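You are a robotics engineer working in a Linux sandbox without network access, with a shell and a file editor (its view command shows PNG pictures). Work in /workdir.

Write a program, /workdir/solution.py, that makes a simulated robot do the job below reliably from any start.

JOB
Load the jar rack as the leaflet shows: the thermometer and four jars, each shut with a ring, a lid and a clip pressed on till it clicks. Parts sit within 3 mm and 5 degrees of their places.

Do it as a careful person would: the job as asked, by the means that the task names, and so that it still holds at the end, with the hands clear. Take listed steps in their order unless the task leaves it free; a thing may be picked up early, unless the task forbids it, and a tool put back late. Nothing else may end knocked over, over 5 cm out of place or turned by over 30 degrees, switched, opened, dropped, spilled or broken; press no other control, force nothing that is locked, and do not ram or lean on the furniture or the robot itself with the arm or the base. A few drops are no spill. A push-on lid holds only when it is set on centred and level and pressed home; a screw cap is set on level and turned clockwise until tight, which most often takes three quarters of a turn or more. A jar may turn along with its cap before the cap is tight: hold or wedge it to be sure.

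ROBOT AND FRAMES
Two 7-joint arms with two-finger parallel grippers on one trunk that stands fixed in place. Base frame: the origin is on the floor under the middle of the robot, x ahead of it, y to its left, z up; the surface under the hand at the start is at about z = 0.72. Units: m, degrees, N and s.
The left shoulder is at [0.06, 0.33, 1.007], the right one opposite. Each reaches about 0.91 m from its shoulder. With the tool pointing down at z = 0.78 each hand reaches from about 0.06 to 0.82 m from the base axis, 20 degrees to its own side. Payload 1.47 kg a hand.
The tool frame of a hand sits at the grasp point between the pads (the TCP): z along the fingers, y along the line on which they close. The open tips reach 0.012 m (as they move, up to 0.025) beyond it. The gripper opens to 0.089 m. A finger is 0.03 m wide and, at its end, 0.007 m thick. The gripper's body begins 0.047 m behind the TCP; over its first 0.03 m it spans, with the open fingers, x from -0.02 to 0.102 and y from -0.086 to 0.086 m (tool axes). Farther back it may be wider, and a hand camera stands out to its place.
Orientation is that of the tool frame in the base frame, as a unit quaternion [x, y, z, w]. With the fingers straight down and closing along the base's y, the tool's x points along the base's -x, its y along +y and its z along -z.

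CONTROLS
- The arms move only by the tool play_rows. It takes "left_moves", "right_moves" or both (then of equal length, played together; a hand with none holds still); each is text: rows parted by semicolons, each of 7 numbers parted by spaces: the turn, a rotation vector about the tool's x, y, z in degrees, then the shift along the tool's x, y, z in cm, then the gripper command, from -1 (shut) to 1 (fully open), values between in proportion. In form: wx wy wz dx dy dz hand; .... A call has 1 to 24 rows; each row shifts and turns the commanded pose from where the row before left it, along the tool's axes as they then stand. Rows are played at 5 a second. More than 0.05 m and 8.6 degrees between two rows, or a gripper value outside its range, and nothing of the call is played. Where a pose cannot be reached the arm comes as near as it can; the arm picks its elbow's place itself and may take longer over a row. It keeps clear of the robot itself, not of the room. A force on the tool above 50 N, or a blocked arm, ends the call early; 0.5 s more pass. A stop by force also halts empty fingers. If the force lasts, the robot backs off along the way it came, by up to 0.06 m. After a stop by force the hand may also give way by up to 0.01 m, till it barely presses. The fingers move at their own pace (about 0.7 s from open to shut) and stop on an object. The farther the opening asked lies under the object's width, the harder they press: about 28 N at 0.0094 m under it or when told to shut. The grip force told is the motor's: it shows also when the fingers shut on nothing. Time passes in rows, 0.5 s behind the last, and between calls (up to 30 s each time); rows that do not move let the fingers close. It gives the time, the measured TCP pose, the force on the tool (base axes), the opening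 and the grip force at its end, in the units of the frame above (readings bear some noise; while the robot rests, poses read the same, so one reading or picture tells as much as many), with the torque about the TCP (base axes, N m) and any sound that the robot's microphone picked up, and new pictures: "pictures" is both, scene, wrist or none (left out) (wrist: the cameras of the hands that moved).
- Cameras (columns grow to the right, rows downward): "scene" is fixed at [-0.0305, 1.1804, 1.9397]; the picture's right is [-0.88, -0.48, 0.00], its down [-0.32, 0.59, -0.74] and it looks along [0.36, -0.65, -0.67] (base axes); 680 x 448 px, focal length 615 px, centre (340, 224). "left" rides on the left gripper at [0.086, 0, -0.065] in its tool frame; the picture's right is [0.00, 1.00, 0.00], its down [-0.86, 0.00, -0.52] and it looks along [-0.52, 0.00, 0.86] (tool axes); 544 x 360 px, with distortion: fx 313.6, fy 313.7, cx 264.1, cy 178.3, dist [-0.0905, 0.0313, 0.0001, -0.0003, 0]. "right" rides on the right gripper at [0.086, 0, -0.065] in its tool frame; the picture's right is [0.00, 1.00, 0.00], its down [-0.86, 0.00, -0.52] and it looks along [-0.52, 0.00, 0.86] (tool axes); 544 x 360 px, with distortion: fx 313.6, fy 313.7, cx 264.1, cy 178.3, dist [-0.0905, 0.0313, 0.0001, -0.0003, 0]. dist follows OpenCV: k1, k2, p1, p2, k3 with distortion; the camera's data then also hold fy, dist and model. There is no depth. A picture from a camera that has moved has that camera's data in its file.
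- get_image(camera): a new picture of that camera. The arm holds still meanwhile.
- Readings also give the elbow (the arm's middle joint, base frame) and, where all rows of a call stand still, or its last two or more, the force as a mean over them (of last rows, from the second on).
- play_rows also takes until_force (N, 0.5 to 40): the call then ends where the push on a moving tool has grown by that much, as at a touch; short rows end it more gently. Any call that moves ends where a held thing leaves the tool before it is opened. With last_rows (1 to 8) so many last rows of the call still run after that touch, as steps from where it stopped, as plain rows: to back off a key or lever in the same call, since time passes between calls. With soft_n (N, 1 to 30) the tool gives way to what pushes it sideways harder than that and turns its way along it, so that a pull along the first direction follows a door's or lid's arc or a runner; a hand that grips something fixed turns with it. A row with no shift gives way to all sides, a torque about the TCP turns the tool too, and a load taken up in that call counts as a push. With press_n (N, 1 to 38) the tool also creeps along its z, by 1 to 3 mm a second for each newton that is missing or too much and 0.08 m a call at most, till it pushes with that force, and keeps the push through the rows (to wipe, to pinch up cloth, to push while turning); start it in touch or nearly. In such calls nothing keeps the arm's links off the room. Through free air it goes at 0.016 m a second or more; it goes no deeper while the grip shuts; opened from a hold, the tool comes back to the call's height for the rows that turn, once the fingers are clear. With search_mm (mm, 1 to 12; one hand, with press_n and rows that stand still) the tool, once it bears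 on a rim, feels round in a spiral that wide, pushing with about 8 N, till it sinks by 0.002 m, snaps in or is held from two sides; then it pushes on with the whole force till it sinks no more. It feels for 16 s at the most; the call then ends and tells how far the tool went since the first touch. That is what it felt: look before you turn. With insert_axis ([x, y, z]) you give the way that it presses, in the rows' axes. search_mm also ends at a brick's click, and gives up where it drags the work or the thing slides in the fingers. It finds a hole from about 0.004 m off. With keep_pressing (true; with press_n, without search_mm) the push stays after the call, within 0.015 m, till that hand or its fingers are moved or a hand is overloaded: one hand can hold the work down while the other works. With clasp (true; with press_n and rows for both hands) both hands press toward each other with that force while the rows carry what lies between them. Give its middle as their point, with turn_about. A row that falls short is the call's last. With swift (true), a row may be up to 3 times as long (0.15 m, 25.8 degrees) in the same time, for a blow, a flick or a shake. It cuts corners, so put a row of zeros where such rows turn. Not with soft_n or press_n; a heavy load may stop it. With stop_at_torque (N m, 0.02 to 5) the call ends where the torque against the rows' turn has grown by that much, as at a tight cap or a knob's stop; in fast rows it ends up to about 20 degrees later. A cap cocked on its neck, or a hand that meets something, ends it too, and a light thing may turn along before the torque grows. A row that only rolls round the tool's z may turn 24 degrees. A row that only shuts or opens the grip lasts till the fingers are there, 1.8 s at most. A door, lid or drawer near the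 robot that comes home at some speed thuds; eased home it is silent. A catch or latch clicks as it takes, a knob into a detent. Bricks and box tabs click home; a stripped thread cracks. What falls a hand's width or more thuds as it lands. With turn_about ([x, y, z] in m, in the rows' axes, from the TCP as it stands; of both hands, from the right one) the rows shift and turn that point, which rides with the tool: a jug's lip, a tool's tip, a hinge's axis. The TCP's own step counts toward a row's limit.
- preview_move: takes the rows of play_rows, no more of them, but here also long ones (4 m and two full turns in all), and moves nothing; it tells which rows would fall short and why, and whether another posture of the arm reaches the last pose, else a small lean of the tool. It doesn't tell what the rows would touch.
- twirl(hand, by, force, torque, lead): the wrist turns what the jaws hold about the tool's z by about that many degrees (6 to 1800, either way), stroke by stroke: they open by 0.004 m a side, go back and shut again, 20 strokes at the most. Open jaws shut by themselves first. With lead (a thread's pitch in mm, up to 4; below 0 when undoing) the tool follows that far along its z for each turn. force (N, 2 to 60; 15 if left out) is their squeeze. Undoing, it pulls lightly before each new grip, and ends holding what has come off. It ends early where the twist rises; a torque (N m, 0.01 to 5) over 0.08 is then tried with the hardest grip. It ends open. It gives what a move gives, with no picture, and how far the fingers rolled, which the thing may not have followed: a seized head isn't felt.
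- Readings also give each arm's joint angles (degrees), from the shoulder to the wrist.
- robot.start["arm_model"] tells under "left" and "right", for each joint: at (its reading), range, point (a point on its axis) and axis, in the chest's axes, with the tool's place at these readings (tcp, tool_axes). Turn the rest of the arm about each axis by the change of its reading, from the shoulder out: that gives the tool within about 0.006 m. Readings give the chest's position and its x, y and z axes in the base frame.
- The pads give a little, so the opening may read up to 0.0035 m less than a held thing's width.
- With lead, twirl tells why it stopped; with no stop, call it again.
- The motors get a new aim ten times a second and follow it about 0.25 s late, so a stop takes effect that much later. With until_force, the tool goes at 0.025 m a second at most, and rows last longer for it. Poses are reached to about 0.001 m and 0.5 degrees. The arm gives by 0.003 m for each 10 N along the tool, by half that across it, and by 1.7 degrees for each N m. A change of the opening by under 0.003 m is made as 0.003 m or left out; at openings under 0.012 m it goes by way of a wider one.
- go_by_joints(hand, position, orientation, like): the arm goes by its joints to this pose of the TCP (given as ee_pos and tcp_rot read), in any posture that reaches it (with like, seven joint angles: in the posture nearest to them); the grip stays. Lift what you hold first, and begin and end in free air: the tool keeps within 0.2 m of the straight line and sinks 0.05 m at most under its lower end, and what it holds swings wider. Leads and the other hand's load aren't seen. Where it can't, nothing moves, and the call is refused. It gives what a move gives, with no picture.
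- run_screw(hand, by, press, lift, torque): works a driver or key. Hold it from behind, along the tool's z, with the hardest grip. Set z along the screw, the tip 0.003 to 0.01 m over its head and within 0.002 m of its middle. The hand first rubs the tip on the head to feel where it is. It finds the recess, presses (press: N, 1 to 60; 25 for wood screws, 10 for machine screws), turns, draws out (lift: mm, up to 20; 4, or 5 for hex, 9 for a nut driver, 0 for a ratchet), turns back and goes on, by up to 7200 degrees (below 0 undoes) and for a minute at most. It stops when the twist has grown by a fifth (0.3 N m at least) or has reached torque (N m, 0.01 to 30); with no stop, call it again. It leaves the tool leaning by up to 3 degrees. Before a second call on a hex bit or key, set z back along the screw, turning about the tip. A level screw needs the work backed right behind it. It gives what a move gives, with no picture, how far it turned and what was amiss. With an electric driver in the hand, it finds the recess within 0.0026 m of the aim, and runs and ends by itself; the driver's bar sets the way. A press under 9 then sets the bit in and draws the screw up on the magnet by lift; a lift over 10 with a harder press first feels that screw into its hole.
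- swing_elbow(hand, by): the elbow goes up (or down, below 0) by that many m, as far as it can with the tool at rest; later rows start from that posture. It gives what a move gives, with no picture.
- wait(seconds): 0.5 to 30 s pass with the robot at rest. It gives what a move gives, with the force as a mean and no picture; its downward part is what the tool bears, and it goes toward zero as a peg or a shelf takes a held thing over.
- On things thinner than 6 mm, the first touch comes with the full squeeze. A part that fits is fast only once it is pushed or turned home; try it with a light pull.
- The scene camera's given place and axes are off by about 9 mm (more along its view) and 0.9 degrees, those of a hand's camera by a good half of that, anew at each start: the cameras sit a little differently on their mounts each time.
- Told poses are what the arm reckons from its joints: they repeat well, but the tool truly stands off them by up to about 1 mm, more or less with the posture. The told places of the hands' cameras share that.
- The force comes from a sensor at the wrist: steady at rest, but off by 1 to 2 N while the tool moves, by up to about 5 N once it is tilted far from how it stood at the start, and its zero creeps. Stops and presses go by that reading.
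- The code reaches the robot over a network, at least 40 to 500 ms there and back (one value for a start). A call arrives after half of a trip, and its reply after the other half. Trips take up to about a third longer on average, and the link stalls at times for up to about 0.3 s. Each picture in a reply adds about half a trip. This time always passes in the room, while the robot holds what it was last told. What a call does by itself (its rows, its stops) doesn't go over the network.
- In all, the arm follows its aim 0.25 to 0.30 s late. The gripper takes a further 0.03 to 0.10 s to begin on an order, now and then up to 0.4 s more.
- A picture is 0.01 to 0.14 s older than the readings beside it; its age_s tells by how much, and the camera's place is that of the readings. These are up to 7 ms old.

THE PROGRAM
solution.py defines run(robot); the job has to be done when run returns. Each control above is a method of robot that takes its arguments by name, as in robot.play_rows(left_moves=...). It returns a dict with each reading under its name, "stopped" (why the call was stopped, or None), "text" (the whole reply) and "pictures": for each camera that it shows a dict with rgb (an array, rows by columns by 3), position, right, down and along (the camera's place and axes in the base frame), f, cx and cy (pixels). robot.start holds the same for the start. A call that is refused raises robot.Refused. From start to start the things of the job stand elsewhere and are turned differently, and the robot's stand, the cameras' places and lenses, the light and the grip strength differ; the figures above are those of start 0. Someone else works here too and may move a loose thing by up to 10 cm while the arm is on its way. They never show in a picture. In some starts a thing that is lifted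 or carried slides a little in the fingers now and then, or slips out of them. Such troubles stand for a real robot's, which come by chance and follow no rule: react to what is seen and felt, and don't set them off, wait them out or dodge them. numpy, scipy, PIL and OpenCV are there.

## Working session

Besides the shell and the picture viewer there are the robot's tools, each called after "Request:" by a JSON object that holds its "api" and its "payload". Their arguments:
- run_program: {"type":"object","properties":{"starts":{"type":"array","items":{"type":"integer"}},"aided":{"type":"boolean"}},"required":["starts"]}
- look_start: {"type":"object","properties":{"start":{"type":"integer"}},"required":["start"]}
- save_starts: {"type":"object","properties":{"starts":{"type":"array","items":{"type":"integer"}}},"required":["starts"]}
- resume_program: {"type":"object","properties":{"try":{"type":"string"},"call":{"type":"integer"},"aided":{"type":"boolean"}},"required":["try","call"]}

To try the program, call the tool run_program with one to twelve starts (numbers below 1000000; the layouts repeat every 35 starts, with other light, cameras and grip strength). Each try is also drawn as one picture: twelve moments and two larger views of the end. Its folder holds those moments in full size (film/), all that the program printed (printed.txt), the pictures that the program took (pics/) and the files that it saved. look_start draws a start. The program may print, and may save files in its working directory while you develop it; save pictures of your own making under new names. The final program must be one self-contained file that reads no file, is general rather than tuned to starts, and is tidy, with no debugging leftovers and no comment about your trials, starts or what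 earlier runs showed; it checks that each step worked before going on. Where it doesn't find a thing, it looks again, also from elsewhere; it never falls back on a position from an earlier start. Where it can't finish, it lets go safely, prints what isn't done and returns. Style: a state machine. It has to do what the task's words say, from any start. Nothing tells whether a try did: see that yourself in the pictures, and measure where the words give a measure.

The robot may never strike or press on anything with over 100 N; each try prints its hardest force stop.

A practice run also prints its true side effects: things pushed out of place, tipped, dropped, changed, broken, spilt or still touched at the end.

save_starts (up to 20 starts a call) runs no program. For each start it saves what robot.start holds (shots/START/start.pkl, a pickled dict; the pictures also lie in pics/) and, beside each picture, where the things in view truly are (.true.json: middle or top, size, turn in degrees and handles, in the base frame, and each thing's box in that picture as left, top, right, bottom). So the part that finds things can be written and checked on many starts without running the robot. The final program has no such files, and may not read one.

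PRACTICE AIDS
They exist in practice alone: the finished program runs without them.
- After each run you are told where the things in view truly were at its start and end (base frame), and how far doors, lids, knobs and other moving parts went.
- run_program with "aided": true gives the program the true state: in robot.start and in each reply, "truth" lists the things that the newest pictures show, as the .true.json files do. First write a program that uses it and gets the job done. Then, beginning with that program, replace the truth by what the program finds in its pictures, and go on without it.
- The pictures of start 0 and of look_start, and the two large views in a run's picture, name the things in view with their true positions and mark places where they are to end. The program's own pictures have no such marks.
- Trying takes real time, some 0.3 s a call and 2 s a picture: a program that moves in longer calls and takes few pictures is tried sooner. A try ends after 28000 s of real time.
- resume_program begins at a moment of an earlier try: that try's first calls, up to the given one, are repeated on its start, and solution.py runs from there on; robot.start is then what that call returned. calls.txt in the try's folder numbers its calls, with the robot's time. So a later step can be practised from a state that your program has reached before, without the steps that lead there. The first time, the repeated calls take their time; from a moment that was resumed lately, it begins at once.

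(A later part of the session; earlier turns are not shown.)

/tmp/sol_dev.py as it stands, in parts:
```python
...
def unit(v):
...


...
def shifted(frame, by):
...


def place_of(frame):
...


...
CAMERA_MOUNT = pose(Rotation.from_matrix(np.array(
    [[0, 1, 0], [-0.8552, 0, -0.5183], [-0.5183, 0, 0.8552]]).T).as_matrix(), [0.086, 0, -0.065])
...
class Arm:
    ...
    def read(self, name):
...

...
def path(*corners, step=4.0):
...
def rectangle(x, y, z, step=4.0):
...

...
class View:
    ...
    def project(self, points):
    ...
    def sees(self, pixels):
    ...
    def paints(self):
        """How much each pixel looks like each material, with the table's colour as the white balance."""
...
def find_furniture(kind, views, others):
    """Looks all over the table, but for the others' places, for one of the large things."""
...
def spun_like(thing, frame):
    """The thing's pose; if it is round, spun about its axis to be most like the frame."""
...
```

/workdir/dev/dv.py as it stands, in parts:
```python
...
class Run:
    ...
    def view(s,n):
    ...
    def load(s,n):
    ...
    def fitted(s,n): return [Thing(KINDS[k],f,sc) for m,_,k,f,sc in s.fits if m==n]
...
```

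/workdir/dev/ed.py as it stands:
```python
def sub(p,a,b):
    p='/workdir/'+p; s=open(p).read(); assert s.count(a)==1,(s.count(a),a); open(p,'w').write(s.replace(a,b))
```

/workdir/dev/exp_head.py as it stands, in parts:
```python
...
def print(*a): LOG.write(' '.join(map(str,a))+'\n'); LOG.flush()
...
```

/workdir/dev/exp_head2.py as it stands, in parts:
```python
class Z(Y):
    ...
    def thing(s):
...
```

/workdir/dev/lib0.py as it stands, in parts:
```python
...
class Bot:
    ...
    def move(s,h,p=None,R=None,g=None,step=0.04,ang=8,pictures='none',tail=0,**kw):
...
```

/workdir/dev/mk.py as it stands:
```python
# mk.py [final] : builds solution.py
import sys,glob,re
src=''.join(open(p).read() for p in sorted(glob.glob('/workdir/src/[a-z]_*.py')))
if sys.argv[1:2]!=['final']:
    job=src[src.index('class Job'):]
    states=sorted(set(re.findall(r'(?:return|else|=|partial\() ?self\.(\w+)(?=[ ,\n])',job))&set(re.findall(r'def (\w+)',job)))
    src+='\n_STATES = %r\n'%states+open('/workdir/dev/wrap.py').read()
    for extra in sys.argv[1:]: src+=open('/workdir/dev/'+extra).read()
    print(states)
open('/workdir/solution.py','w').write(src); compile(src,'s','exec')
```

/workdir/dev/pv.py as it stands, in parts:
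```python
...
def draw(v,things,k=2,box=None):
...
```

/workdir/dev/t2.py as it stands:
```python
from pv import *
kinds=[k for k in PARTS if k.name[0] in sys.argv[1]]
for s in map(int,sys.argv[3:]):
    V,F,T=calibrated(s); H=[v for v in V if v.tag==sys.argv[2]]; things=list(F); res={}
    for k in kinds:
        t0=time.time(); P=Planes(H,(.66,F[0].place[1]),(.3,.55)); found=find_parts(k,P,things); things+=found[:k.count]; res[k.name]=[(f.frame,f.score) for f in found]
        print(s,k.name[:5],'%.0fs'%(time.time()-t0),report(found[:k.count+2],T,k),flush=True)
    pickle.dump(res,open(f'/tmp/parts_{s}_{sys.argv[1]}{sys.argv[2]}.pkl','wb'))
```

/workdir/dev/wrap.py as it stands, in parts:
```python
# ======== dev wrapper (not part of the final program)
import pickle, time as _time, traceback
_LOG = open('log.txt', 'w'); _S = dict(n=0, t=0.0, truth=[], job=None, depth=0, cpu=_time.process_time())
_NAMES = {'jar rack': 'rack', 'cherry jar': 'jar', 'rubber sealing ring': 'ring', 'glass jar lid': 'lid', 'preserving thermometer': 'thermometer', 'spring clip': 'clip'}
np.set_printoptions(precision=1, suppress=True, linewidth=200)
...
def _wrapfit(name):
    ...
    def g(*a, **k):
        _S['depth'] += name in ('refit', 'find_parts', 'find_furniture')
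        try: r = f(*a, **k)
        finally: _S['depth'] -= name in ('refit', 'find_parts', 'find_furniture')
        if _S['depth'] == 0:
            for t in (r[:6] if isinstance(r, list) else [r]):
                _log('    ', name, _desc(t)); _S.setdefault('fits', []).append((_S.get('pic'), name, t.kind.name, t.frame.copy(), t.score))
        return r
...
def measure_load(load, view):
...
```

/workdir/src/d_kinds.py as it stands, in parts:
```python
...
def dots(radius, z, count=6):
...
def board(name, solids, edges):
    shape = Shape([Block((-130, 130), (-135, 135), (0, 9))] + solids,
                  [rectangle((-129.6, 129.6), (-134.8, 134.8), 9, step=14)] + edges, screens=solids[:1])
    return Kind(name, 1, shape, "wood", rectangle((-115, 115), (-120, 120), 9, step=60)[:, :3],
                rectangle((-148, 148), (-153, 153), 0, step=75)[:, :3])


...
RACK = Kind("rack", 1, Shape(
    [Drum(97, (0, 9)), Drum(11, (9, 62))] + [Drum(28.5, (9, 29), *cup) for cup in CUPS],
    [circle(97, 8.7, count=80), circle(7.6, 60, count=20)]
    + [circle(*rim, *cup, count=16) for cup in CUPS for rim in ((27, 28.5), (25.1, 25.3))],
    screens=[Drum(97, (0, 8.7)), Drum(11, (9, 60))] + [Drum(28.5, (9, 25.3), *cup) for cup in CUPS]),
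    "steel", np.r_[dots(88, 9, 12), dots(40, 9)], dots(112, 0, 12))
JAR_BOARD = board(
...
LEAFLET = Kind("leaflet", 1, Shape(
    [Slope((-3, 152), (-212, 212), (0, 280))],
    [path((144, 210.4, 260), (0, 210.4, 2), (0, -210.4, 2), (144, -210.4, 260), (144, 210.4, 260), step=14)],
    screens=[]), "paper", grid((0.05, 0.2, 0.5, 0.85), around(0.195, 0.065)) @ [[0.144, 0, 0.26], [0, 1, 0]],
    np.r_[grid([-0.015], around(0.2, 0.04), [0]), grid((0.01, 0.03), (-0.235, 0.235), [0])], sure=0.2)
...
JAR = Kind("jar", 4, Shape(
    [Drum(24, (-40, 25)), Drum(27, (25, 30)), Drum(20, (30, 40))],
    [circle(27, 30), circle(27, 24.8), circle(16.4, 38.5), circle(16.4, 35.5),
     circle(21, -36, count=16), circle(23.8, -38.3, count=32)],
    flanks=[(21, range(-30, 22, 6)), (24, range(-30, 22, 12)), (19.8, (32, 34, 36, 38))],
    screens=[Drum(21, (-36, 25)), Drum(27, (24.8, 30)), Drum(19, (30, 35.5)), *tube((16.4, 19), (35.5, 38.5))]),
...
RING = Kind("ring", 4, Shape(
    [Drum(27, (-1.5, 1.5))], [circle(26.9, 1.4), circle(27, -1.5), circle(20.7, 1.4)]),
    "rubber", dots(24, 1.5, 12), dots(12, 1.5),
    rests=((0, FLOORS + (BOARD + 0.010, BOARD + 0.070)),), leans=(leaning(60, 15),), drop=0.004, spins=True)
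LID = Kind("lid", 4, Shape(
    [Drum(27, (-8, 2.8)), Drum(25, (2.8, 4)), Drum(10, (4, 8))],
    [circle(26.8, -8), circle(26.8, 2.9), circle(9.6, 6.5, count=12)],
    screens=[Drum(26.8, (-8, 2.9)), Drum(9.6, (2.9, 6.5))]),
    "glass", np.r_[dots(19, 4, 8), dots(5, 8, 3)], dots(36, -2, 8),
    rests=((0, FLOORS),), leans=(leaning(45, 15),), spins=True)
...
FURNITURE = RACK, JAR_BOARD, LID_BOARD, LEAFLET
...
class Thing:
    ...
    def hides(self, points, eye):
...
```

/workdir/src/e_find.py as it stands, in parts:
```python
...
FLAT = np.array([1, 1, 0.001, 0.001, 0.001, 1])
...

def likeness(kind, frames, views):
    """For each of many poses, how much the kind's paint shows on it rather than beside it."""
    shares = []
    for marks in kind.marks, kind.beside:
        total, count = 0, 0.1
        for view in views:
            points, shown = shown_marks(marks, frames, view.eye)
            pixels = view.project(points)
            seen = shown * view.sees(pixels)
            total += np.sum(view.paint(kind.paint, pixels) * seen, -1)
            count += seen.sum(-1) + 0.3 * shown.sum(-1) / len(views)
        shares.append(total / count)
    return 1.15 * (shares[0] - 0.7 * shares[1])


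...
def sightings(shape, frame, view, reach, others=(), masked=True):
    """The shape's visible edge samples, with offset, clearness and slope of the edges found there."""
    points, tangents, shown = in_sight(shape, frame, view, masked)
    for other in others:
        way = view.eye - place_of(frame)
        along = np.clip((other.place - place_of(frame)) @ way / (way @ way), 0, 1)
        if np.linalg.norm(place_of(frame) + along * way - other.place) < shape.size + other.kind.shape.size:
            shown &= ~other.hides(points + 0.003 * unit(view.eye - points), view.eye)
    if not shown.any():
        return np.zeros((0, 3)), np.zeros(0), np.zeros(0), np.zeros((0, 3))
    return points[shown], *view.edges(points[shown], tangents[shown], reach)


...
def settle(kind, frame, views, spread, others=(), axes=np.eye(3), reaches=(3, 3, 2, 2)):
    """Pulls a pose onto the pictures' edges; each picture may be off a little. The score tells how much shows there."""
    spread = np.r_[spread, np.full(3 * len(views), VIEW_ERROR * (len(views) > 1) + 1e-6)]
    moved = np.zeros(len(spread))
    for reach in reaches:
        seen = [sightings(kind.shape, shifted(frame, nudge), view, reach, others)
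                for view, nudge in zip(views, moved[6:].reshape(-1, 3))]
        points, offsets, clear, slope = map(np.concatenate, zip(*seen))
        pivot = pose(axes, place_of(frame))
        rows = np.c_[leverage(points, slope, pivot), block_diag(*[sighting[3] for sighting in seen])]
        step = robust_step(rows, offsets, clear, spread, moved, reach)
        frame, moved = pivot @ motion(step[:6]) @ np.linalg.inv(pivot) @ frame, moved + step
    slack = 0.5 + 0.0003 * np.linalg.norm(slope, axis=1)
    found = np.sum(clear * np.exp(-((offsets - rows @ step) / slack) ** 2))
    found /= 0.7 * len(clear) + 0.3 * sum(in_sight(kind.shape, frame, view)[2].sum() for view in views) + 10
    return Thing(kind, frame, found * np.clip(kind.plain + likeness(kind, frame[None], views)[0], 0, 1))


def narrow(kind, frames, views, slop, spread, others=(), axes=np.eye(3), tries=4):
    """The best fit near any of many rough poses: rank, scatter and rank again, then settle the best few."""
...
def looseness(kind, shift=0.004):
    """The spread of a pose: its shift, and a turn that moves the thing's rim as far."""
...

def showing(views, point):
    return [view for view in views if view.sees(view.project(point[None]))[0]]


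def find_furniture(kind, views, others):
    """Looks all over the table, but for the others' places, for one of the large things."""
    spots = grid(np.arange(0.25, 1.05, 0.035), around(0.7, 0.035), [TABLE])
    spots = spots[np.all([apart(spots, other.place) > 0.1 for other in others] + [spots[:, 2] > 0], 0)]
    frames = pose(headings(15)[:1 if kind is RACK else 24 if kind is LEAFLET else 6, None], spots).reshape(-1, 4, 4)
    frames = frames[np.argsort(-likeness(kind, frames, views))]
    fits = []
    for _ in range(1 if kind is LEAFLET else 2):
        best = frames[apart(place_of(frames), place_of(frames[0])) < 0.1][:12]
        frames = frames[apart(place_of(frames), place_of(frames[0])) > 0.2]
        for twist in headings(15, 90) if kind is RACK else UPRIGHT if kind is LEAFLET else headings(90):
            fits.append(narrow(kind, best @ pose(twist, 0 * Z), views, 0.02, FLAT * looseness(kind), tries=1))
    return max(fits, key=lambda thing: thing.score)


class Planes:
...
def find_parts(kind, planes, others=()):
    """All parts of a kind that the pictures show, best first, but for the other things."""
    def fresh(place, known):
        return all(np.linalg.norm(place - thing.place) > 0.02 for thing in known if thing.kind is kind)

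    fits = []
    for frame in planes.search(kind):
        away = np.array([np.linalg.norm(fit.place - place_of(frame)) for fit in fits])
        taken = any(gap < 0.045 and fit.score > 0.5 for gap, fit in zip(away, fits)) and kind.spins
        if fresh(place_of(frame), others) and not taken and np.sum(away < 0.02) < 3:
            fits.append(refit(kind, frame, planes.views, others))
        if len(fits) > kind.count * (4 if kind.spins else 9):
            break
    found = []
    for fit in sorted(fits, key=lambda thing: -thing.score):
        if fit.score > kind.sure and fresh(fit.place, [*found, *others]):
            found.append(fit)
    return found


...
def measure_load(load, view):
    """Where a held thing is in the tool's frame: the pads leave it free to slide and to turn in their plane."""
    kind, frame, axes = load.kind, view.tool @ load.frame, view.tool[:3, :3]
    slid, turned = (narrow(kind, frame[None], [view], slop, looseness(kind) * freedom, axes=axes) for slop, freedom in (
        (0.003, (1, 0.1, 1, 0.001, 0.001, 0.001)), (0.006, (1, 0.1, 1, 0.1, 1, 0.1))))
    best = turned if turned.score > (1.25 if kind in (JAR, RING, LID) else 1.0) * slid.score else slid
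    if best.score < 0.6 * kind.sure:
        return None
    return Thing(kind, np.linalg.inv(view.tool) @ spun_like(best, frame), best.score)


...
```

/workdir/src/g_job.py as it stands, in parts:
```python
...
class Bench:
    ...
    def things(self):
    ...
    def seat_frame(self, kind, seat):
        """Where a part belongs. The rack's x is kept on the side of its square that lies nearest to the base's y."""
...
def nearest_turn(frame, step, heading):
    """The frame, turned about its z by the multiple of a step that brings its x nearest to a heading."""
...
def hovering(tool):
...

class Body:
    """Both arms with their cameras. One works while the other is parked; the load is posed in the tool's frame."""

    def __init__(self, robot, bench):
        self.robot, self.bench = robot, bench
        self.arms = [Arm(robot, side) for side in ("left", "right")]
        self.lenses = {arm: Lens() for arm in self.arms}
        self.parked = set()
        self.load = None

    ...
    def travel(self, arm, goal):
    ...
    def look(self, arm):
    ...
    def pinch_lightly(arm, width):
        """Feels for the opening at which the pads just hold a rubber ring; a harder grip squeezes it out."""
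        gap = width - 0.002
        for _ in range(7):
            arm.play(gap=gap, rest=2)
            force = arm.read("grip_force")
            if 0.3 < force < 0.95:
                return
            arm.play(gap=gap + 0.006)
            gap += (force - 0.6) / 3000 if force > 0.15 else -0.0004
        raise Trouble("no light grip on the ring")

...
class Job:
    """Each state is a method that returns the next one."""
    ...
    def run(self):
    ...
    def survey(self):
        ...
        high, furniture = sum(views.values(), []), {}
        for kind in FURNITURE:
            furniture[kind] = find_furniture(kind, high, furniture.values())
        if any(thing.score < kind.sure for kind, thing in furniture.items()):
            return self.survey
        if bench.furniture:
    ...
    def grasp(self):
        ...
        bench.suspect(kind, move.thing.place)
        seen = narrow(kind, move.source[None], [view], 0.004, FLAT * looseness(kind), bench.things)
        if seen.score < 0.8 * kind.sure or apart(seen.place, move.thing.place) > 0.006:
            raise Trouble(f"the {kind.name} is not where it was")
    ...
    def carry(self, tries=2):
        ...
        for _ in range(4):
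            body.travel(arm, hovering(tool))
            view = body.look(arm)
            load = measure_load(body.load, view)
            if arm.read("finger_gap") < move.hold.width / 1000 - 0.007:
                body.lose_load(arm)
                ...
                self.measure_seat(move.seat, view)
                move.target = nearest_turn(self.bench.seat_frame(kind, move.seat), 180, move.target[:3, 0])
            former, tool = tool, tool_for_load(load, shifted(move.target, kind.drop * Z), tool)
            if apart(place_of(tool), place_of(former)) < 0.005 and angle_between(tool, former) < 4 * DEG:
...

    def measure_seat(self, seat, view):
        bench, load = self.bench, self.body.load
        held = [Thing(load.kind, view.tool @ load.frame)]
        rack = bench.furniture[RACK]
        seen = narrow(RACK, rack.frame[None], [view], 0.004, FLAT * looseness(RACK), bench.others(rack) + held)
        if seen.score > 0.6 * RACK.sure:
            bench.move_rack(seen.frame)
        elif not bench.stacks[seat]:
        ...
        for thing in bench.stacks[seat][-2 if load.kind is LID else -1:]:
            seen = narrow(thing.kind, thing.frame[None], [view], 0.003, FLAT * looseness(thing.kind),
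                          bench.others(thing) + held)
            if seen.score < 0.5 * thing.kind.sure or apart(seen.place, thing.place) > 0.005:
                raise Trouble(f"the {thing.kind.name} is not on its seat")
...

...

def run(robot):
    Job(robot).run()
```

View /workdir/out/a.png

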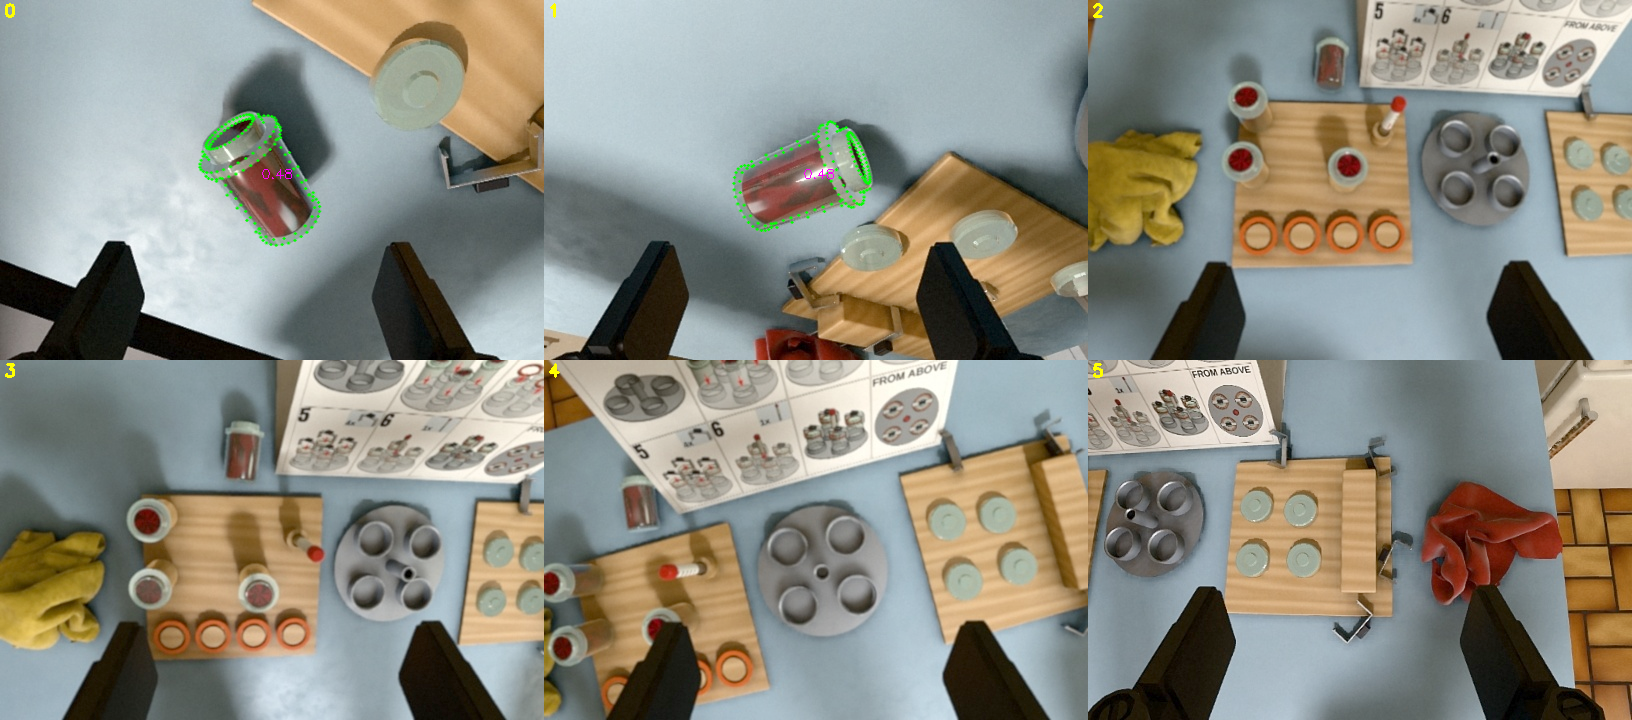

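```bash
cd /workdir && python - <<'E'
import sys; sys.path.insert(0,'dev')
from ed import sub
f='src/e_find.py'
sub(f,'''def likeness(kind, frames, views):
    """For each of many poses, how much the kind's paint shows on it rather than beside it."""
''','''def uncovered(points, view, others):
    """Which of a cluster of points none of the other things hides."""
    middle = points.reshape(-1, 3).mean(0)
    way, size = view.eye - middle, np.linalg.norm(points - middle, axis=-1).max()
    free = np.ones(points.shape[:-1], bool)
    for other in others:
        along = np.clip((other.place - middle) @ way / (way @ way), 0, 1)
        if np.linalg.norm(middle + along * way - other.place) < size + other.kind.shape.size:
            free &= ~other.hides(points + 0.003 * unit(view.eye - points), view.eye)
    return free


def likeness(kind, frames, views, others=()):
    """For each of many poses, how much the kind's paint shows on it rather than beside it."""
''')
sub(f,'''            pixels = view.project(points)
            seen = shown * view.sees(pixels)
''','''            pixels, shown = view.project(points), shown * uncovered(points, view, others)
            seen = shown * view.sees(pixels)
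''')
sub(f,'''    for other in others:
        way = view.eye - place_of(frame)
        along = np.clip((other.place - place_of(frame)) @ way / (way @ way), 0, 1)
        if np.linalg.norm(place_of(frame) + along * way - other.place) < shape.size + other.kind.shape.size:
            shown &= ~other.hides(points + 0.003 * unit(view.eye - points), view.eye)
''','''    shown &= uncovered(points, view, others)
''')
sub(f,"likeness(kind, frame[None], views)[0], 0, 1))","likeness(kind, frame[None], views, others)[0], 0, 1))")
sub(f,'''    fits = []
    for _ in range(1 if kind is LEAFLET else 2):
''','''    fits = []
    while len(fits) < (1 if kind is LEAFLET else 16) and not any(fit.score > 1.3 * kind.sure for fit in fits):
''')
sub(f,'''def showing(views, point):''','''def track(thing, views, others, slop=0.004):
    """The thing where the pictures show it now, if it has but slid a little."""
    others = [other for other in others if other is not thing]
    return narrow(thing.kind, thing.frame[None], views, slop, FLAT * looseness(thing.kind), others)


def showing(views, point):''')
sub(f,"(1.25 if kind in (JAR, RING, LID) else 1.0)","(1.2 if kind in (JAR, RING, LID) else 1.0)")
sub('src/d_kinds.py','''rectangle((-148, 148), (-153, 153), 0, step=75)[:, :3])''','''rectangle((-148, 148), (-153, 153), 0, step=75)[:, :3], sure=0.36)''')
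E
dev/r <<'E'
r=Run('019_start42')
for n in sorted(r.pics):
    if r.load(n) and any(t.kind is RACK for t in r.fitted(n)):
        v=r.view(n); T=r.things(n); l=r.load(n); T.append(Thing(l.kind,v.tool@l.frame))
        rack=[t for t in T if t.kind is RACK][0]; t0=time.time(); s=track(rack,[v],T)
        oth=[t for t in T if t is not rack]
        print(n,l.kind.name,round(s.score,2),100*likeness(RACK,s.frame[None],[v],oth),100*likeness(RACK,s.frame[None],[v]),s.place*1000,round(time.time()-t0,2))
ns=[n for n in sorted(r.pics) if 304<n<=320]; V=[r.view(n) for n in ns]; T=r.things(ns[0])
for t in T[:4]: s=track(t,V,T); print(t.kind.name,s.score,s.place*1000,100*likeness(t.kind,s.frame[None],V,[o for o in T if o is not t]))
v=r.view(222); cv2.imwrite('out/a.png',np.hstack([draw(v,T[:1],1),cv2.cvtColor(v.paints['steel'],cv2.COLOR_GRAY2BGR)]))
E
```

```text
51 jar 0.31 [50.1] [28.3] [748.1 -56.4 720. ] 0.1
66 jar 0.36 [55.8] [35.8] [748.1 -56.3 720. ] 0.1
81 jar 0.3 [33.7] [22.7] [748.  -56.4 720. ] 0.11
97 jar 0.39 [46.4] [32.5] [748.3 -56.3 720. ] 0.11
148 ring 0.25 [62.3] [37.1] [748.1 -56.9 720. ] 0.11
166 ring 0.35 [60.6] [27.4] [748.3 -56.4 720. ] 0.11
183 ring 0.25 [28.9] [18.6] [748.1 -56.4 720. ] 0.11
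201 ring 0.4 [48.4] [21.2] [748.3 -56.3 720. ] 0.12
222 lid 0.29 [53.5] [20.] [748.  -56.3 720. ] 0.11
248 lid 0.29 [52.7] [20.] [748.4 -56.7 720. ] 0.11
273 lid 0.29 [55.6] [27.] [748.2 -56.6 720. ] 0.12
297 lid 0.29 [56.2] [19.5] [748.3 -56.4 720. ] 0.12
rack 0.380516269940548 [748.2 -56.2 720. ] [54.2]
jar board 0.6049335838375192 [ 677.9 -329.   720. ] [104.6]
lid board 0.6443810053006568 [677.5 210.7 720. ] [99.]
leaflet 0.6799307643559068 [503.3 -38.8 720. ] [90.1]
```

```bash
cd /workdir && python - <<'E'
import sys; sys.path.insert(0,'dev')
from ed import sub
sub('src/d_kinds.py','''dots(40, 9)], dots(112, 0, 12))''','''dots(40, 9)], dots(112, 0, 12), plain=0.45)''')
f='src/g_job.py'
sub(f,'''        for kind in FURNITURE:
            furniture[kind] = find_furniture(kind, high, furniture.values())
''','''        for kind in FURNITURE:
            near = bench.furniture and track(bench.furniture[kind], high, bench.things)
            furniture[kind] = near if near and near.score > kind.sure else find_furniture(kind, high, furniture.values())
''')
sub(f,"if 0.3 < force < 0.95:","if 0.25 < force < 1.0:")
sub(f,'''        seen = narrow(kind, move.source[None], [view], 0.004, FLAT * looseness(kind), bench.things)
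''','''        seen = track(Thing(kind, move.source), [view], bench.things)
''')
sub(f,'''            body.travel(arm, hovering(tool))
            view = body.look(arm)
            load = measure_load(body.load, view)
''','''            body.travel(arm, lookout(tool, body.load))
            view = body.look(arm)
            load = measure_load(body.load, view)
''')
sub(f,'''                move.target = nearest_turn(self.bench.seat_frame(kind, move.seat), 180, move.target[:3, 0])
''','''                seat = nearest_turn(self.bench.seat_frame(kind, move.seat), 180, move.target[:3, 0])
                move.target = spun_like(Thing(kind, seat), move.target)
''')
sub(f,'''        held = [Thing(load.kind, view.tool @ load.frame)]
        rack = bench.furniture[RACK]
        seen = narrow(RACK, rack.frame[None], [view], 0.004, FLAT * looseness(RACK), bench.others(rack) + held)
        if seen.score > 0.6 * RACK.sure:
''','''        things = bench.things + [Thing(load.kind, view.tool @ load.frame)]
        seen = track(bench.furniture[RACK], [view], things)
        if seen.score > 0.7 * RACK.sure:
''')
sub(f,'''            seen = narrow(thing.kind, thing.frame[None], [view], 0.003, FLAT * looseness(thing.kind),
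                          bench.others(thing) + held)
''','''            seen = track(thing, [view], things, 0.003)
''')
sub(f,'''class Body:
''','''def lookout(tool, load):
    """The hovering pose, drawn aside if need be so that a held lid does not hide the place under it."""
    hover = hovering(tool)
    eye, held, below = place_of(hover @ CAMERA_MOUNT), place_of(hover @ load.frame), place_of(tool @ load.frame)
    miss = np.linalg.norm(np.cross(unit(eye - held), below - held))
    aside = max(0.05 - miss, 0) * (load.kind is LID)
    return shifted(hover, aside * unit((held - eye) * (1, 1, 0) - 0.05 * tool[:3, 0] * (1, 1, 0)))


class Body:
''')
sub('dev/wrap.py',"if _S['depth'] == 0:","if _S['depth'] == 0 and r is not None:")
E
python dev/mk.py; (dev/par.sh dev/t2.py jt high 2>&1 | cut -c1-170)
```

```text
['carry', 'choose', 'comb', 'finish', 'grasp', 'inspect', 'put', 'recover', 'sort_out', 'survey', 'verify']
35 jar 6s 0.77/0.2/0 0.76/0.2/0 0.73/0.3/0 0.72/0.3/0
35 therm 2s 0.48/0.2/0
36 jar 6s 0.78/0.6/0 0.75/0.8/0 0.73/1.0/0 0.38/1.3/0
36 therm 2s 0.40/0.4/0
42 jar 7s 0.74/0.8/0 0.72/0.9/0 0.70/0.8/0 0.65/1.1/0
42 therm 2s 0.43/0.6/0
47 jar 6s 0.62/0.4/0 0.57/0.6/0 0.56/0.4/0 0.32/0.4/0
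47 therm 2s 0.42/0.4/0
55 jar 6s 0.63/1.4/0 0.62/1.2/0 0.57/1.9/0 0.54/1.7/0
55 therm 2s 0.34/1.0/0
60 jar 5s 0.73/1.2/0 0.72/1.5/0 0.72/1.5/0 0.45/1.4/0
60 therm 2s 0.51/1.0/0 0.36@671,-173,737,t89
59 jar 5s 0.78/1.2/0 0.71/1.1/0 0.64/1.1/0 0.64/0.9/0
59 therm 2s 0.38/0.9/0
65 jar 6s 0.78/0.7/0 0.78/0.6/0 0.70/0.6/0 0.70/1.0/0
65 therm 2s 0.46/0.5/0
43 jar 6s 0.57/0.7/0 0.56/0.9/0 0.56/0.6/0 0.34/1.3/0
43 therm 2s 0.42/0.4/0
46 jar 6s 0.70/1.0/0 0.69/0.7/0 0.69/1.0/0 0.46/1.1/0
46 therm 3s 0.45/0.6/0
52 jar 7s 0.63/0.2/0 0.63/0.3/0 0.61/0.4/0 0.30/2.4/0
52 therm 3s 0.45/0.3/0
53 jar 6s 0.68/0.7/0 0.65/0.5/0 0.63/0.4/0 0.36/1.1/0
53 therm 3s 0.46/0.4/0
57 jar 6s 0.83/0.6/0 0.80/0.6/0 0.66/0.4/0 0.39/2.2/0
57 therm 2s 0.42/0.9/0
66 jar 6s 0.74/0.4/0 0.72/0.6/0 0.69/0.7/0 0.47/1.8/0
66 therm 2s 0.41/0.4/0
39 jar 5s 0.83/1.2/0 0.78/1.3/0 0.77/1.2/0 0.76/1.2/0
39 therm 2s 0.48/1.3/0
```

```bash
cd /workdir && python - <<'E'
import sys; sys.path.insert(0,'dev')
from ed import sub
s=open('src/g_job.py').read()
print('lookout' in s, 'track(' in s)
sub('src/e_find.py','''    """All parts of a kind that the pictures show, best first, but for the other things."""''','''    """All that may be parts of a kind in the pictures, best first, but for the other things."""''')
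sub('src/e_find.py',"if fit.score > kind.sure and fresh(fit.place","if fit.score > 0.8 * kind.sure and fresh(fit.place")
sub('dev/wrap.py',"def run(robot):\n","def run(robot):\n    Job.MOST_TROUBLES = _MT\n")
sub('dev/wrap.py',"import pickle, time as _time, traceback\n","import pickle, time as _time, traceback\n_MT = 9\n")
E
python dev/mk.py
```

```text
True True
['carry', 'choose', 'comb', 'finish', 'grasp', 'inspect', 'put', 'recover', 'sort_out', 'survey', 'verify']
```

Request:
{"api": "run_program", "payload": {"starts": [42,36,43,35], "aided": true}}

```text
start 42: the program ran to its end; ended at 888 s after 432 calls; force stops 0; side effects: none; picture: runs/020_start42/film.png
truly, at the start (base frame, m): jar rack middle [0.748, -0.057, 0.751], turned -87.0 degrees; cherry jar middle [0.682, -0.451, 0.769], turned 44.0 degrees; rubber sealing ring middle [0.763, -0.425, 0.74], turned 90.0 degrees; glass jar lid middle [0.723, 0.122, 0.737], turned 90.0 degrees; cherry jar middle [0.683, -0.288, 0.769], turned -45.0 degrees; rubber sealing ring middle [0.763, -0.362, 0.74], turned 90.0 degrees; glass jar lid middle [0.723, 0.207, 0.737], turned 90.0 degrees; cherry jar middle [0.593, -0.415, 0.769], turned 90.0 degrees; rubber sealing ring middle [0.763, -0.299, 0.74], turned 90.0 degrees; glass jar lid middle [0.633, 0.122, 0.737], turned 90.0 degrees; cherry jar middle [0.554, -0.332, 0.769], turned 113.0 degrees; rubber sealing ring middle [0.763, -0.236, 0.74], turned 90.0 degrees; glass jar lid middle [0.542, 0.269, 0.736], turned 3.0 degrees; preserving thermometer middle [0.608, -0.24, 0.798], turned 90.0 degrees; spring clip middle [0.819, 0.28, 0.732], turned -90.0 degrees; spring clip middle [0.653, 0.202, 0.735], turned 77.0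 degrees
truly, at the end (base frame, m): jar rack middle [0.748, -0.057, 0.751], turned -87.0 degrees; cherry jar middle [0.793, -0.097, 0.769], turned 78.0 degrees; rubber sealing ring middle [0.79, -0.012, 0.8], turned 142.0 degrees; glass jar lid middle [0.726, 0.122, 0.737], turned 89.0 degrees; cherry jar middle [0.708, -0.103, 0.769], turned -162.0 degrees; rubber sealing ring middle [0.793, -0.098, 0.8], turned 142.0 degrees; glass jar lid middle [0.793, -0.097, 0.81], turned -18.0 degrees; cherry jar middle [0.79, -0.012, 0.769], turned -116.0 degrees; rubber sealing ring middle [0.703, -0.017, 0.8], turned 171.0 degrees; glass jar lid middle [0.79, -0.011, 0.81], turned -166.0 degrees; cherry jar middle [0.704, -0.017, 0.769], turned 148.0 degrees; rubber sealing ring middle [0.708, -0.103, 0.8], turned 139.0 degrees; glass jar lid middle [0.542, 0.269, 0.736], turned 3.0 degrees; preserving thermometer middle [0.608, -0.24, 0.798], turned 90.0 degrees; spring clip middle [0.819, 0.28, 0.732], turned -90.0 degrees; spring clip middle [0.653, 0.202, 0.735], turned 77.0 degrees
Trouble: the fingers did not close on the jar.
Trouble: no light grip on the ring.
Trouble: the lid does not lie as it should.
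Trouble: the jar is not on its seat.
Trouble: the jar is not on its seat.
Trouble: the jar is not on its seat.
Trouble: the jar is not on its seat.
Trouble: the jar is not on its seat.
Trouble: the jar is not on its seat.
Not done: lid, clip, thermometer.

start 36: the program ran to its end; ended at 1997 s after 915 calls; force stops 0; side effects: none; picture: runs/020_start36/film.png
truly, at the start (base frame, m): jar rack middle [0.603, 0.063, 0.751], turned -7.0 degrees; cherry jar middle [0.622, 0.415, 0.769], turned -90.0 degrees; rubber sealing ring middle [0.537, 0.425, 0.74], turned -90.0 degrees; glass jar lid middle [0.575, -0.123, 0.737], turned -89.0 degrees; cherry jar middle [0.622, 0.33, 0.769], turned -90.0 degrees; rubber sealing ring middle [0.537, 0.362, 0.74], turned -90.0 degrees; glass jar lid middle [0.502, -0.185, 0.737], turned -62.0 degrees; cherry jar middle [0.732, 0.453, 0.769], turned -142.0 degrees; rubber sealing ring middle [0.537, 0.299, 0.74], turned -90.0 degrees; glass jar lid middle [0.735, -0.119, 0.737], turned 106.0 degrees; cherry jar middle [0.815, 0.33, 0.746], turned -76.0 degrees; rubber sealing ring middle [0.537, 0.236, 0.74], turned -90.0 degrees; glass jar lid middle [0.766, -0.264, 0.734], turned -8.0 degrees; preserving thermometer middle [0.692, 0.24, 0.798], turned -90.0 degrees; spring clip middle [0.489, -0.27, 0.733], turned -36.0 degrees; spring clip middle [0.6, -0.295, 0.753], turned -89.0 degrees
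truly, at the end (base frame, m): jar rack middle [0.603, 0.063, 0.751], turned -7.0 degrees; cherry jar middle [0.565, 0.112, 0.769], turned 131.0 degrees; glass jar lid middle [0.555, 0.026, 0.81], turned 82.0 degrees; cherry jar middle [0.556, 0.026, 0.769], turned -171.0 degrees; glass jar lid middle [0.565, 0.112, 0.81], turned 155.0 degrees; cherry jar middle [0.65, 0.101, 0.769], turned -166.0 degrees; glass jar lid middle [0.65, 0.101, 0.81], turned 127.0 degrees; cherry jar middle [0.641, 0.017, 0.769], turned 102.0 degrees; glass jar lid middle [0.642, 0.017, 0.81], turned 14.0 degrees; preserving thermometer middle [0.692, 0.24, 0.798], turned -90.0 degrees; spring clip middle [0.489, -0.27, 0.733], turned -36.0 degrees; spring clip middle [0.6, -0.295, 0.753], turned -89.0 degrees; spring clip middle [0.575, -0.352, 0.735], turned 170.0 degrees; spring clip middle [0.651, -0.209, 0.735], turned -106.0 degrees
Trouble: no light grip on the ring.
Trouble: the lid does not lie as it should.
Trouble: the jar is not on its seat.
Trouble: the jar is not on its seat.
Not done: lid, clip, thermometer.

start 43: the program ran to its end; ended at 1215 s after 525 calls; force stops 0; side effects: none; picture: runs/020_start43/film.png
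truly, at the start (base frame, m): jar rack middle [0.645, 0.074, 0.751], turned -94.0 degrees; cherry jar middle [0.633, 0.439, 0.769], turned -173.0 degrees; rubber sealing ring middle [0.537, 0.425, 0.74], turned -90.0 degrees; glass jar lid middle [0.577, -0.122, 0.737], turned -90.0 degrees; cherry jar middle [0.626, 0.298, 0.769], turned -136.0 degrees; rubber sealing ring middle [0.537, 0.362, 0.74], turned -90.0 degrees; glass jar lid middle [0.577, -0.207, 0.737], turned -90.0 degrees; cherry jar middle [0.722, 0.437, 0.769], turned -36.0 degrees; rubber sealing ring middle [0.537, 0.299, 0.74], turned -90.0 degrees; glass jar lid middle [0.667, -0.122, 0.737], turned -90.0 degrees; cherry jar middle [0.812, 0.319, 0.745], turned -79.0 degrees; rubber sealing ring middle [0.537, 0.236, 0.74], turned -90.0 degrees; glass jar lid middle [0.658, -0.198, 0.737], turned 5.0 degrees; preserving thermometer middle [0.692, 0.24, 0.798], turned -90.0 degrees; spring clip middle [0.481, -0.29, 0.731], turned -41.0 degrees; spring clip middle [0.764, -0.158, 0.741], turned -178.0 degrees
truly, at the end (base frame, m): jar rack middle [0.645, 0.074, 0.751], turned -94.0 degrees; cherry jar middle [0.599, 0.034, 0.769], turned -145.0 degrees; glass jar lid middle [0.684, 0.029, 0.81], turned -60.0 degrees; cherry jar middle [0.685, 0.029, 0.769], turned -154.0 degrees; rubber sealing ring middle [0.599, 0.035, 0.8], turned 8.0 degrees; glass jar lid middle [0.688, 0.114, 0.81], turned -66.0 degrees; cherry jar middle [0.605, 0.12, 0.769], turned -86.0 degrees; glass jar lid middle [0.667, -0.123, 0.737], turned -91.0 degrees; cherry jar middle [0.689, 0.114, 0.769], turned 53.0 degrees; glass jar lid middle [0.604, 0.12, 0.81], turned 37.0 degrees; preserving thermometer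 middle [0.692, 0.24, 0.798], turned -90.0 degrees; spring clip middle [0.48, -0.29, 0.731], turned -41.0 degrees; spring clip middle [0.764, -0.158, 0.741], turned -178.0 degrees; spring clip middle [0.577, -0.346, 0.735], turned 154.0 degrees; spring clip middle [0.741, -0.326, 0.735], turned -161.0 degrees
Trouble: the lid does not lie as it should.
Trouble: the jar is not on its seat.
Trouble: the jar is not on its seat.
Trouble: the jar is not on its seat.
Trouble: the jar is not on its seat.
Trouble: the jar is not on its seat.
Trouble: the jar is not on its seat.
Trouble: the jar is not on its seat.
Trouble: the jar is not on its seat.
Not done: lid, clip, thermometer.

start 35: the program ran to its end; ended at 1249 s after 599 calls; force stops 0; side effects: none; picture: runs/020_start35/film.png
truly, at the start (base frame, m): jar rack middle [0.65, -0.006, 0.751], turned -94.0 degrees; cherry jar middle [0.623, 0.398, 0.769], turned -139.0 degrees; rubber sealing ring middle [0.537, 0.375, 0.74], turned -90.0 degrees; glass jar lid middle [0.577, -0.172, 0.737], turned -90.0 degrees; cherry jar middle [0.622, 0.28, 0.769], turned -90.0 degrees; rubber sealing ring middle [0.537, 0.312, 0.74], turned -90.0 degrees; glass jar lid middle [0.577, -0.257, 0.737], turned -90.0 degrees; cherry jar middle [0.707, 0.337, 0.769], turned 170.0 degrees; rubber sealing ring middle [0.537, 0.249, 0.74], turned -90.0 degrees; glass jar lid middle [0.667, -0.172, 0.737], turned -90.0 degrees; cherry jar middle [0.707, 0.254, 0.769], turned -111.0 degrees; rubber sealing ring middle [0.537, 0.186, 0.74], turned -90.0 degrees; glass jar lid middle [0.667, -0.257, 0.737], turned -90.0 degrees; preserving thermometer middle [0.692, 0.19, 0.798], turned -90.0 degrees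; spring clip middle [0.513, -0.31, 0.735], turned -145.0 degrees; spring clip middle [0.759, -0.351, 0.733], turned 88.0 degrees
truly, at the end (base frame, m): jar rack middle [0.65, -0.006, 0.751], turned -94.0 degrees; cherry jar middle [0.691, -0.052, 0.769], turned -50.0 degrees; rubber sealing ring middle [0.604, -0.047, 0.8], turned -137.0 degrees; glass jar lid middle [0.697, 0.034, 0.81], turned -66.0 degrees; cherry jar middle [0.611, 0.04, 0.769], turned -124.0 degrees; glass jar lid middle [0.611, 0.039, 0.81], turned -61.0 degrees; cherry jar middle [0.697, 0.034, 0.769], turned 154.0 degrees; glass jar lid middle [0.69, -0.052, 0.81], turned -76.0 degrees; cherry jar middle [0.604, -0.046, 0.769], turned -146.0 degrees; glass jar lid middle [0.604, -0.047, 0.81], turned -49.0 degrees; preserving thermometer middle [0.692, 0.19, 0.798], turned -90.0 degrees; spring clip middle [0.691, -0.052, 0.81], turned 86.0 degrees; spring clip middle [0.759, -0.351, 0.733], turned 88.0 degrees; spring clip middle [0.471, -0.007, 0.726], turned 122.0 degrees; spring clip middle [0.751, -0.206, 0.736], turned 94.0 degrees
Trouble: no light grip on the ring.
Trouble: the clip does not lie as it should.
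Trouble: the clip did not go home.
Trouble: the clip did not go home.
Trouble: the clip did not go home.
Trouble: the clip did not go home.
Trouble: the lid is not on its seat.
Trouble: the lid is not on its seat.
Trouble: the lid is not on its seat.
Not done: clip, thermometer.
```

```bash
cd /workdir && dev/lg 020_start42 0 1000 | grep -B9 -A3 -m1 'did not close' | cut -c1-150; echo; dev/lg 020_start42 0 1000 'look|find_parts|INSPECT' | awk '/MOVE lid/{p=1} p' | head -75 | cut -c1-150
```

```text
 #87 look right [-132 -53 141 64 36 64 -24]
 jar 0.65 (703.6 -16.0 769.0) t0.0 ERR [-0.4 1. 0.] t0 y148.0
 jar 0.65 (703.6 -15.9 768.9) t0.2 ERR [-0.4 1.1 -0.1] t0 y148.0
 MOVE jar 0.70 (682.9 -287.3 769.0) t0.0 ERR [-0.1 0.7 -0.] t0 y-45.0 right hold 0 10>10 seat 1 [707.7 -101.8 769.] t0 held [-4.8 0. 45.] cost 2.0
GRASP #87
 #89 look right [-137 -36 131 97 37 52 -30]
 jar 0.66 (682.6 -287.3 769.0) t0.0 ERR [-0.4 0.7 0.] t0 y-45.0
 #92 [680.3 -288.7 814.9] F [0.4 -0.2 -0.1] gap 74.0/74.00 0.20N
 left 0.0
 TROUBLE the fingers did not close on the jar
RECOVER #93
INSPECT #96
 #98 swing_elbow 0.05209966879858419 [680.9 -337.3 895.3] F [0.4 -0.5 -0.2] gap 88.8/0.00 0.00N

 MOVE lid 0.57 (632.9 122.5 737.0) t0.0 ERR [-0.1 0.5 -0.] t0 y90.0 left hold 0 32>32 seat 2 [789.7 -11.2 809.] t0 held [-10.6 0. 19.7] cost 2.9
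GRASP #239
 #241 swing_elbow 0.05088869346210667 [633.6 122.7 830.8] F [-0.7 -0.8 -0.5] gap 88.8/0.00 0.00N
 lid 0.61 (632.6 122.4 737.0) t0.0 ERR [-0.4 0.4 -0.] t0 y90.0
 #245 [633.9 124. 759.4] F [-0.8 -0.3 -0.4] gap 73.6/74.00 0.10N
 left -0.7
 #246 [634. 124.1 759.5] F [-0.8 -0.4 -0.2] gap 53.6/44.50 22.60N
CARRY #247
 lid 0.55 (762.9 0.2 879.9) t0.1 ERR [-0.1 0.2 0.9] t0 y-166.0
 lid 0.59 (762.8 0.3 879.3) t2.0 ERR [-0.2 0.3 0.3] t0 y-166.0
 load [-10.4 -0.1 19.2] change [0.2 -0.1 -0.6] [0. 0. 0.]
 rack 0.34 (748.6 -56.5 720.0) t0.0 y93.5 ERR [0.6 0.5 -31.] t0 y-87.0
 jar 0.66 (789.9 -11.2 769.0) t0.0 ERR [-0.1 0.8 -0.] t0 y-116.0
 ring 0.70 (789.9 -11.1 800.5) t0.0 ERR [-0.1 0.9 0.5] t0 y142.0
PUT #249
 #250 [788.4 -10.2 901.9] F [-0.9 -0.3 -0.2] gap 53.6/44.50 23.50N
 #251 [788.6 -9.8 832.7] F [-0.7 -0.7 1.] gap 53.6/44.50 22.70N !touch
 left 1.7 touch
VERIFY #254
 lid 0.56 (790.0 -10.8 809.0) t0.0 ERR [-0. 0.2 -1.] t0 y-166.0
 lid 0.63 (790.1 -11.0 810.4) t2.7 ERR [0.1 -0. 0.4] t0 y-166.0
 MOVE lid 0.56 (722.6 207.9 737.0) t0.0 ERR [-0.4 0.9 -0.] t0 y90.0 left hold 0 40>40 seat 0 [793.2 -96.7 809.] t0 held [-10.3 0. 20.] cost 4.0
GRASP #255
 #257 swing_elbow 0.05445593534111337 [718.7 202.4 829.7] F [2.1 1.2 0.7] gap 88.8/0.00 0.20N
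 lid 0.60 (722.8 208.2 737.0) t0.0 ERR [-0.2 1.2 0.] t0 y90.0
 #261 [720.6 204.1 759.5] F [2.2 1. 0.6] gap 74.0/74.00 0.10N
 left 0.1
 #262 [720.6 203.9 759.7] F [2.3 0.5 1.3] gap 54.0/44.50 22.90N
CARRY #263
 lid 0.56 (762.6 -71.9 879.3) t0.3 ERR [0.6 0.1 0.3] t0 y-18.0
 lid 0.61 (762.6 -71.8 880.7) t4.6 ERR [0.6 0.2 1.7] t0 y-18.0
 load [-10.2 0. 19.1] change [0.1 0. -0.8] [0. 0. 0.]
 rack 0.17 (748.6 -60.0 720.0) t0.0 y92.0 ERR [0.6 -3. -31.] t0 y-87.0
 jar 0.59 (793.1 -96.8 769.0) t0.0 ERR [0.1 0.2 0.] t0 y78.0
 ring 0.60 (792.4 -97.0 800.5) t0.0 ERR [0.4 1. 0.5] t0 y142.0
PUT #265
 #266 [789.2 -92.9 899.8] F [-1. -1.1 -0.3] gap 54.0/44.50 22.80N
 #267 [790. -92.7 832.3] F [-2.3 -1. 1.2] gap 54.0/44.50 22.50N !touch
 left 2.8 touch
VERIFY #270
 lid 0.55 (793.6 -96.5 809.0) t0.0 ERR [0.6 0.5 -1.] t0 y-18.0
 lid 0.71 (793.6 -96.6 811.8) t7.6 ERR [0.6 0.4 1.8] t0 y-18.0
 TROUBLE the lid does not lie as it should
RECOVER #271
 MOVE lid 0.48 (722.7 122.7 737.0) t0.0 ERR [-0.3 0.7 -0.] t0 y90.0 left hold 0 40>40 seat 0 [793.1 -96.8 809.] t0 held [-10.3 0. 20.] cost 4.0
GRASP #278
 #281 swing_elbow 0.047719845153977536 [317.7 -559.3 1098.3] F [0.8 -0.4 -0.3] gap 88.8/0.00 0.00N
 lid 0.62 (722.6 122.3 737.0) t0.0 ERR [-0.4 0.3 -0.] t0 y90.0
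 #286 [722.5 128.1 759.4] F [-2.4 -1. 0.1] gap 74.0/74.00 0.00N
 left 0.3
 #287 [722.4 128.1 759.2] F [-2.5 -0.7 0.4] gap 54.0/44.50 22.70N
CARRY #288
 lid 0.44 (762.9 -71.1 879.2) t0.3 ERR [-0.1 -0.1 1.2] t0 y137.0
 lid 0.48 (763.0 -71.1 878.7) t2.6 ERR [-0. -0.1 0.7] t0 y137.0
 load [-10.1 -0. 19.5] change [0.3 -0. -0.5] [-0. 0. -0.]
 rack 0.18 (748.9 -60.4 720.0) t0.0 y91.9 ERR [0.9 -3.4 -31.] t0 y-87.0
 jar 0.06 (796.2 -98.4 769.0) t0.0 ERR [3.2 -1.4 0.] t0 y78.0
 TROUBLE the jar is not on its seat
RECOVER #290
 #293 [722.7 128.9 827.8] F [-2.7 -1. -0.4] gap 54.0/44.50 22.50N
 #294 [723. 128.6 759.3] F [-2.2 -1.2 0.3] gap 54.0/44.50 22.30N !touch
 left 0.8 touch
 refit lid 0.63 (723.0 122.9 737.0) t0.0 ERR [0. -0.1 -0.] t0 y90.0
 MOVE lid 0.63 (723.0 122.9 737.0) t0.0 ERR [0. -0.1 -0.] t0 y90.0 left hold 0 40>40 seat 0 [793.1 -96.8 809.] t0 held [-10.3 0. 20.] cost 4.0
GRASP #305
 lid 0.60 (722.8 122.7 737.0) t0.0 ERR [-0.2 -0.3 -0.] t0 y90.0
 #310 [723.5 128.4 759.1] F [-2. -0.8 0.] gap 74.0/74.00 0.00N
 left -0.0
 #311 [723.6 128.5 759.1] F [-2.2 -0.9 0.] gap 54.0/44.50 22.20N
CARRY #312
 lid 0.44 (763.1 -71.3 878.9) t0.2 ERR [0.1 0.7 0.9] t0 y139.0
 lid 0.46 (763.1 -71.4 878.5) t2.9 ERR [0.1 0.6 0.5] t0 y139.0
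 load [-9.9 0.1 19.2] change [0.5 0.1 -0.7] [-0. 0. -0.]
 rack 0.16 (748.8 -60.1 720.0) t0.0 y92.0 ERR [0.8 -3.1 -31.] t0 y-87.0
 jar 0.06 (796.2 -98.0 769.0) t0.0 ERR [3.2 -1. 0.] t0 y78.0Traceback (most recent call last):
  File "<stdin>", line 10, in <module>
BrokenPipeError: [Errno 32] Broken pipe
```

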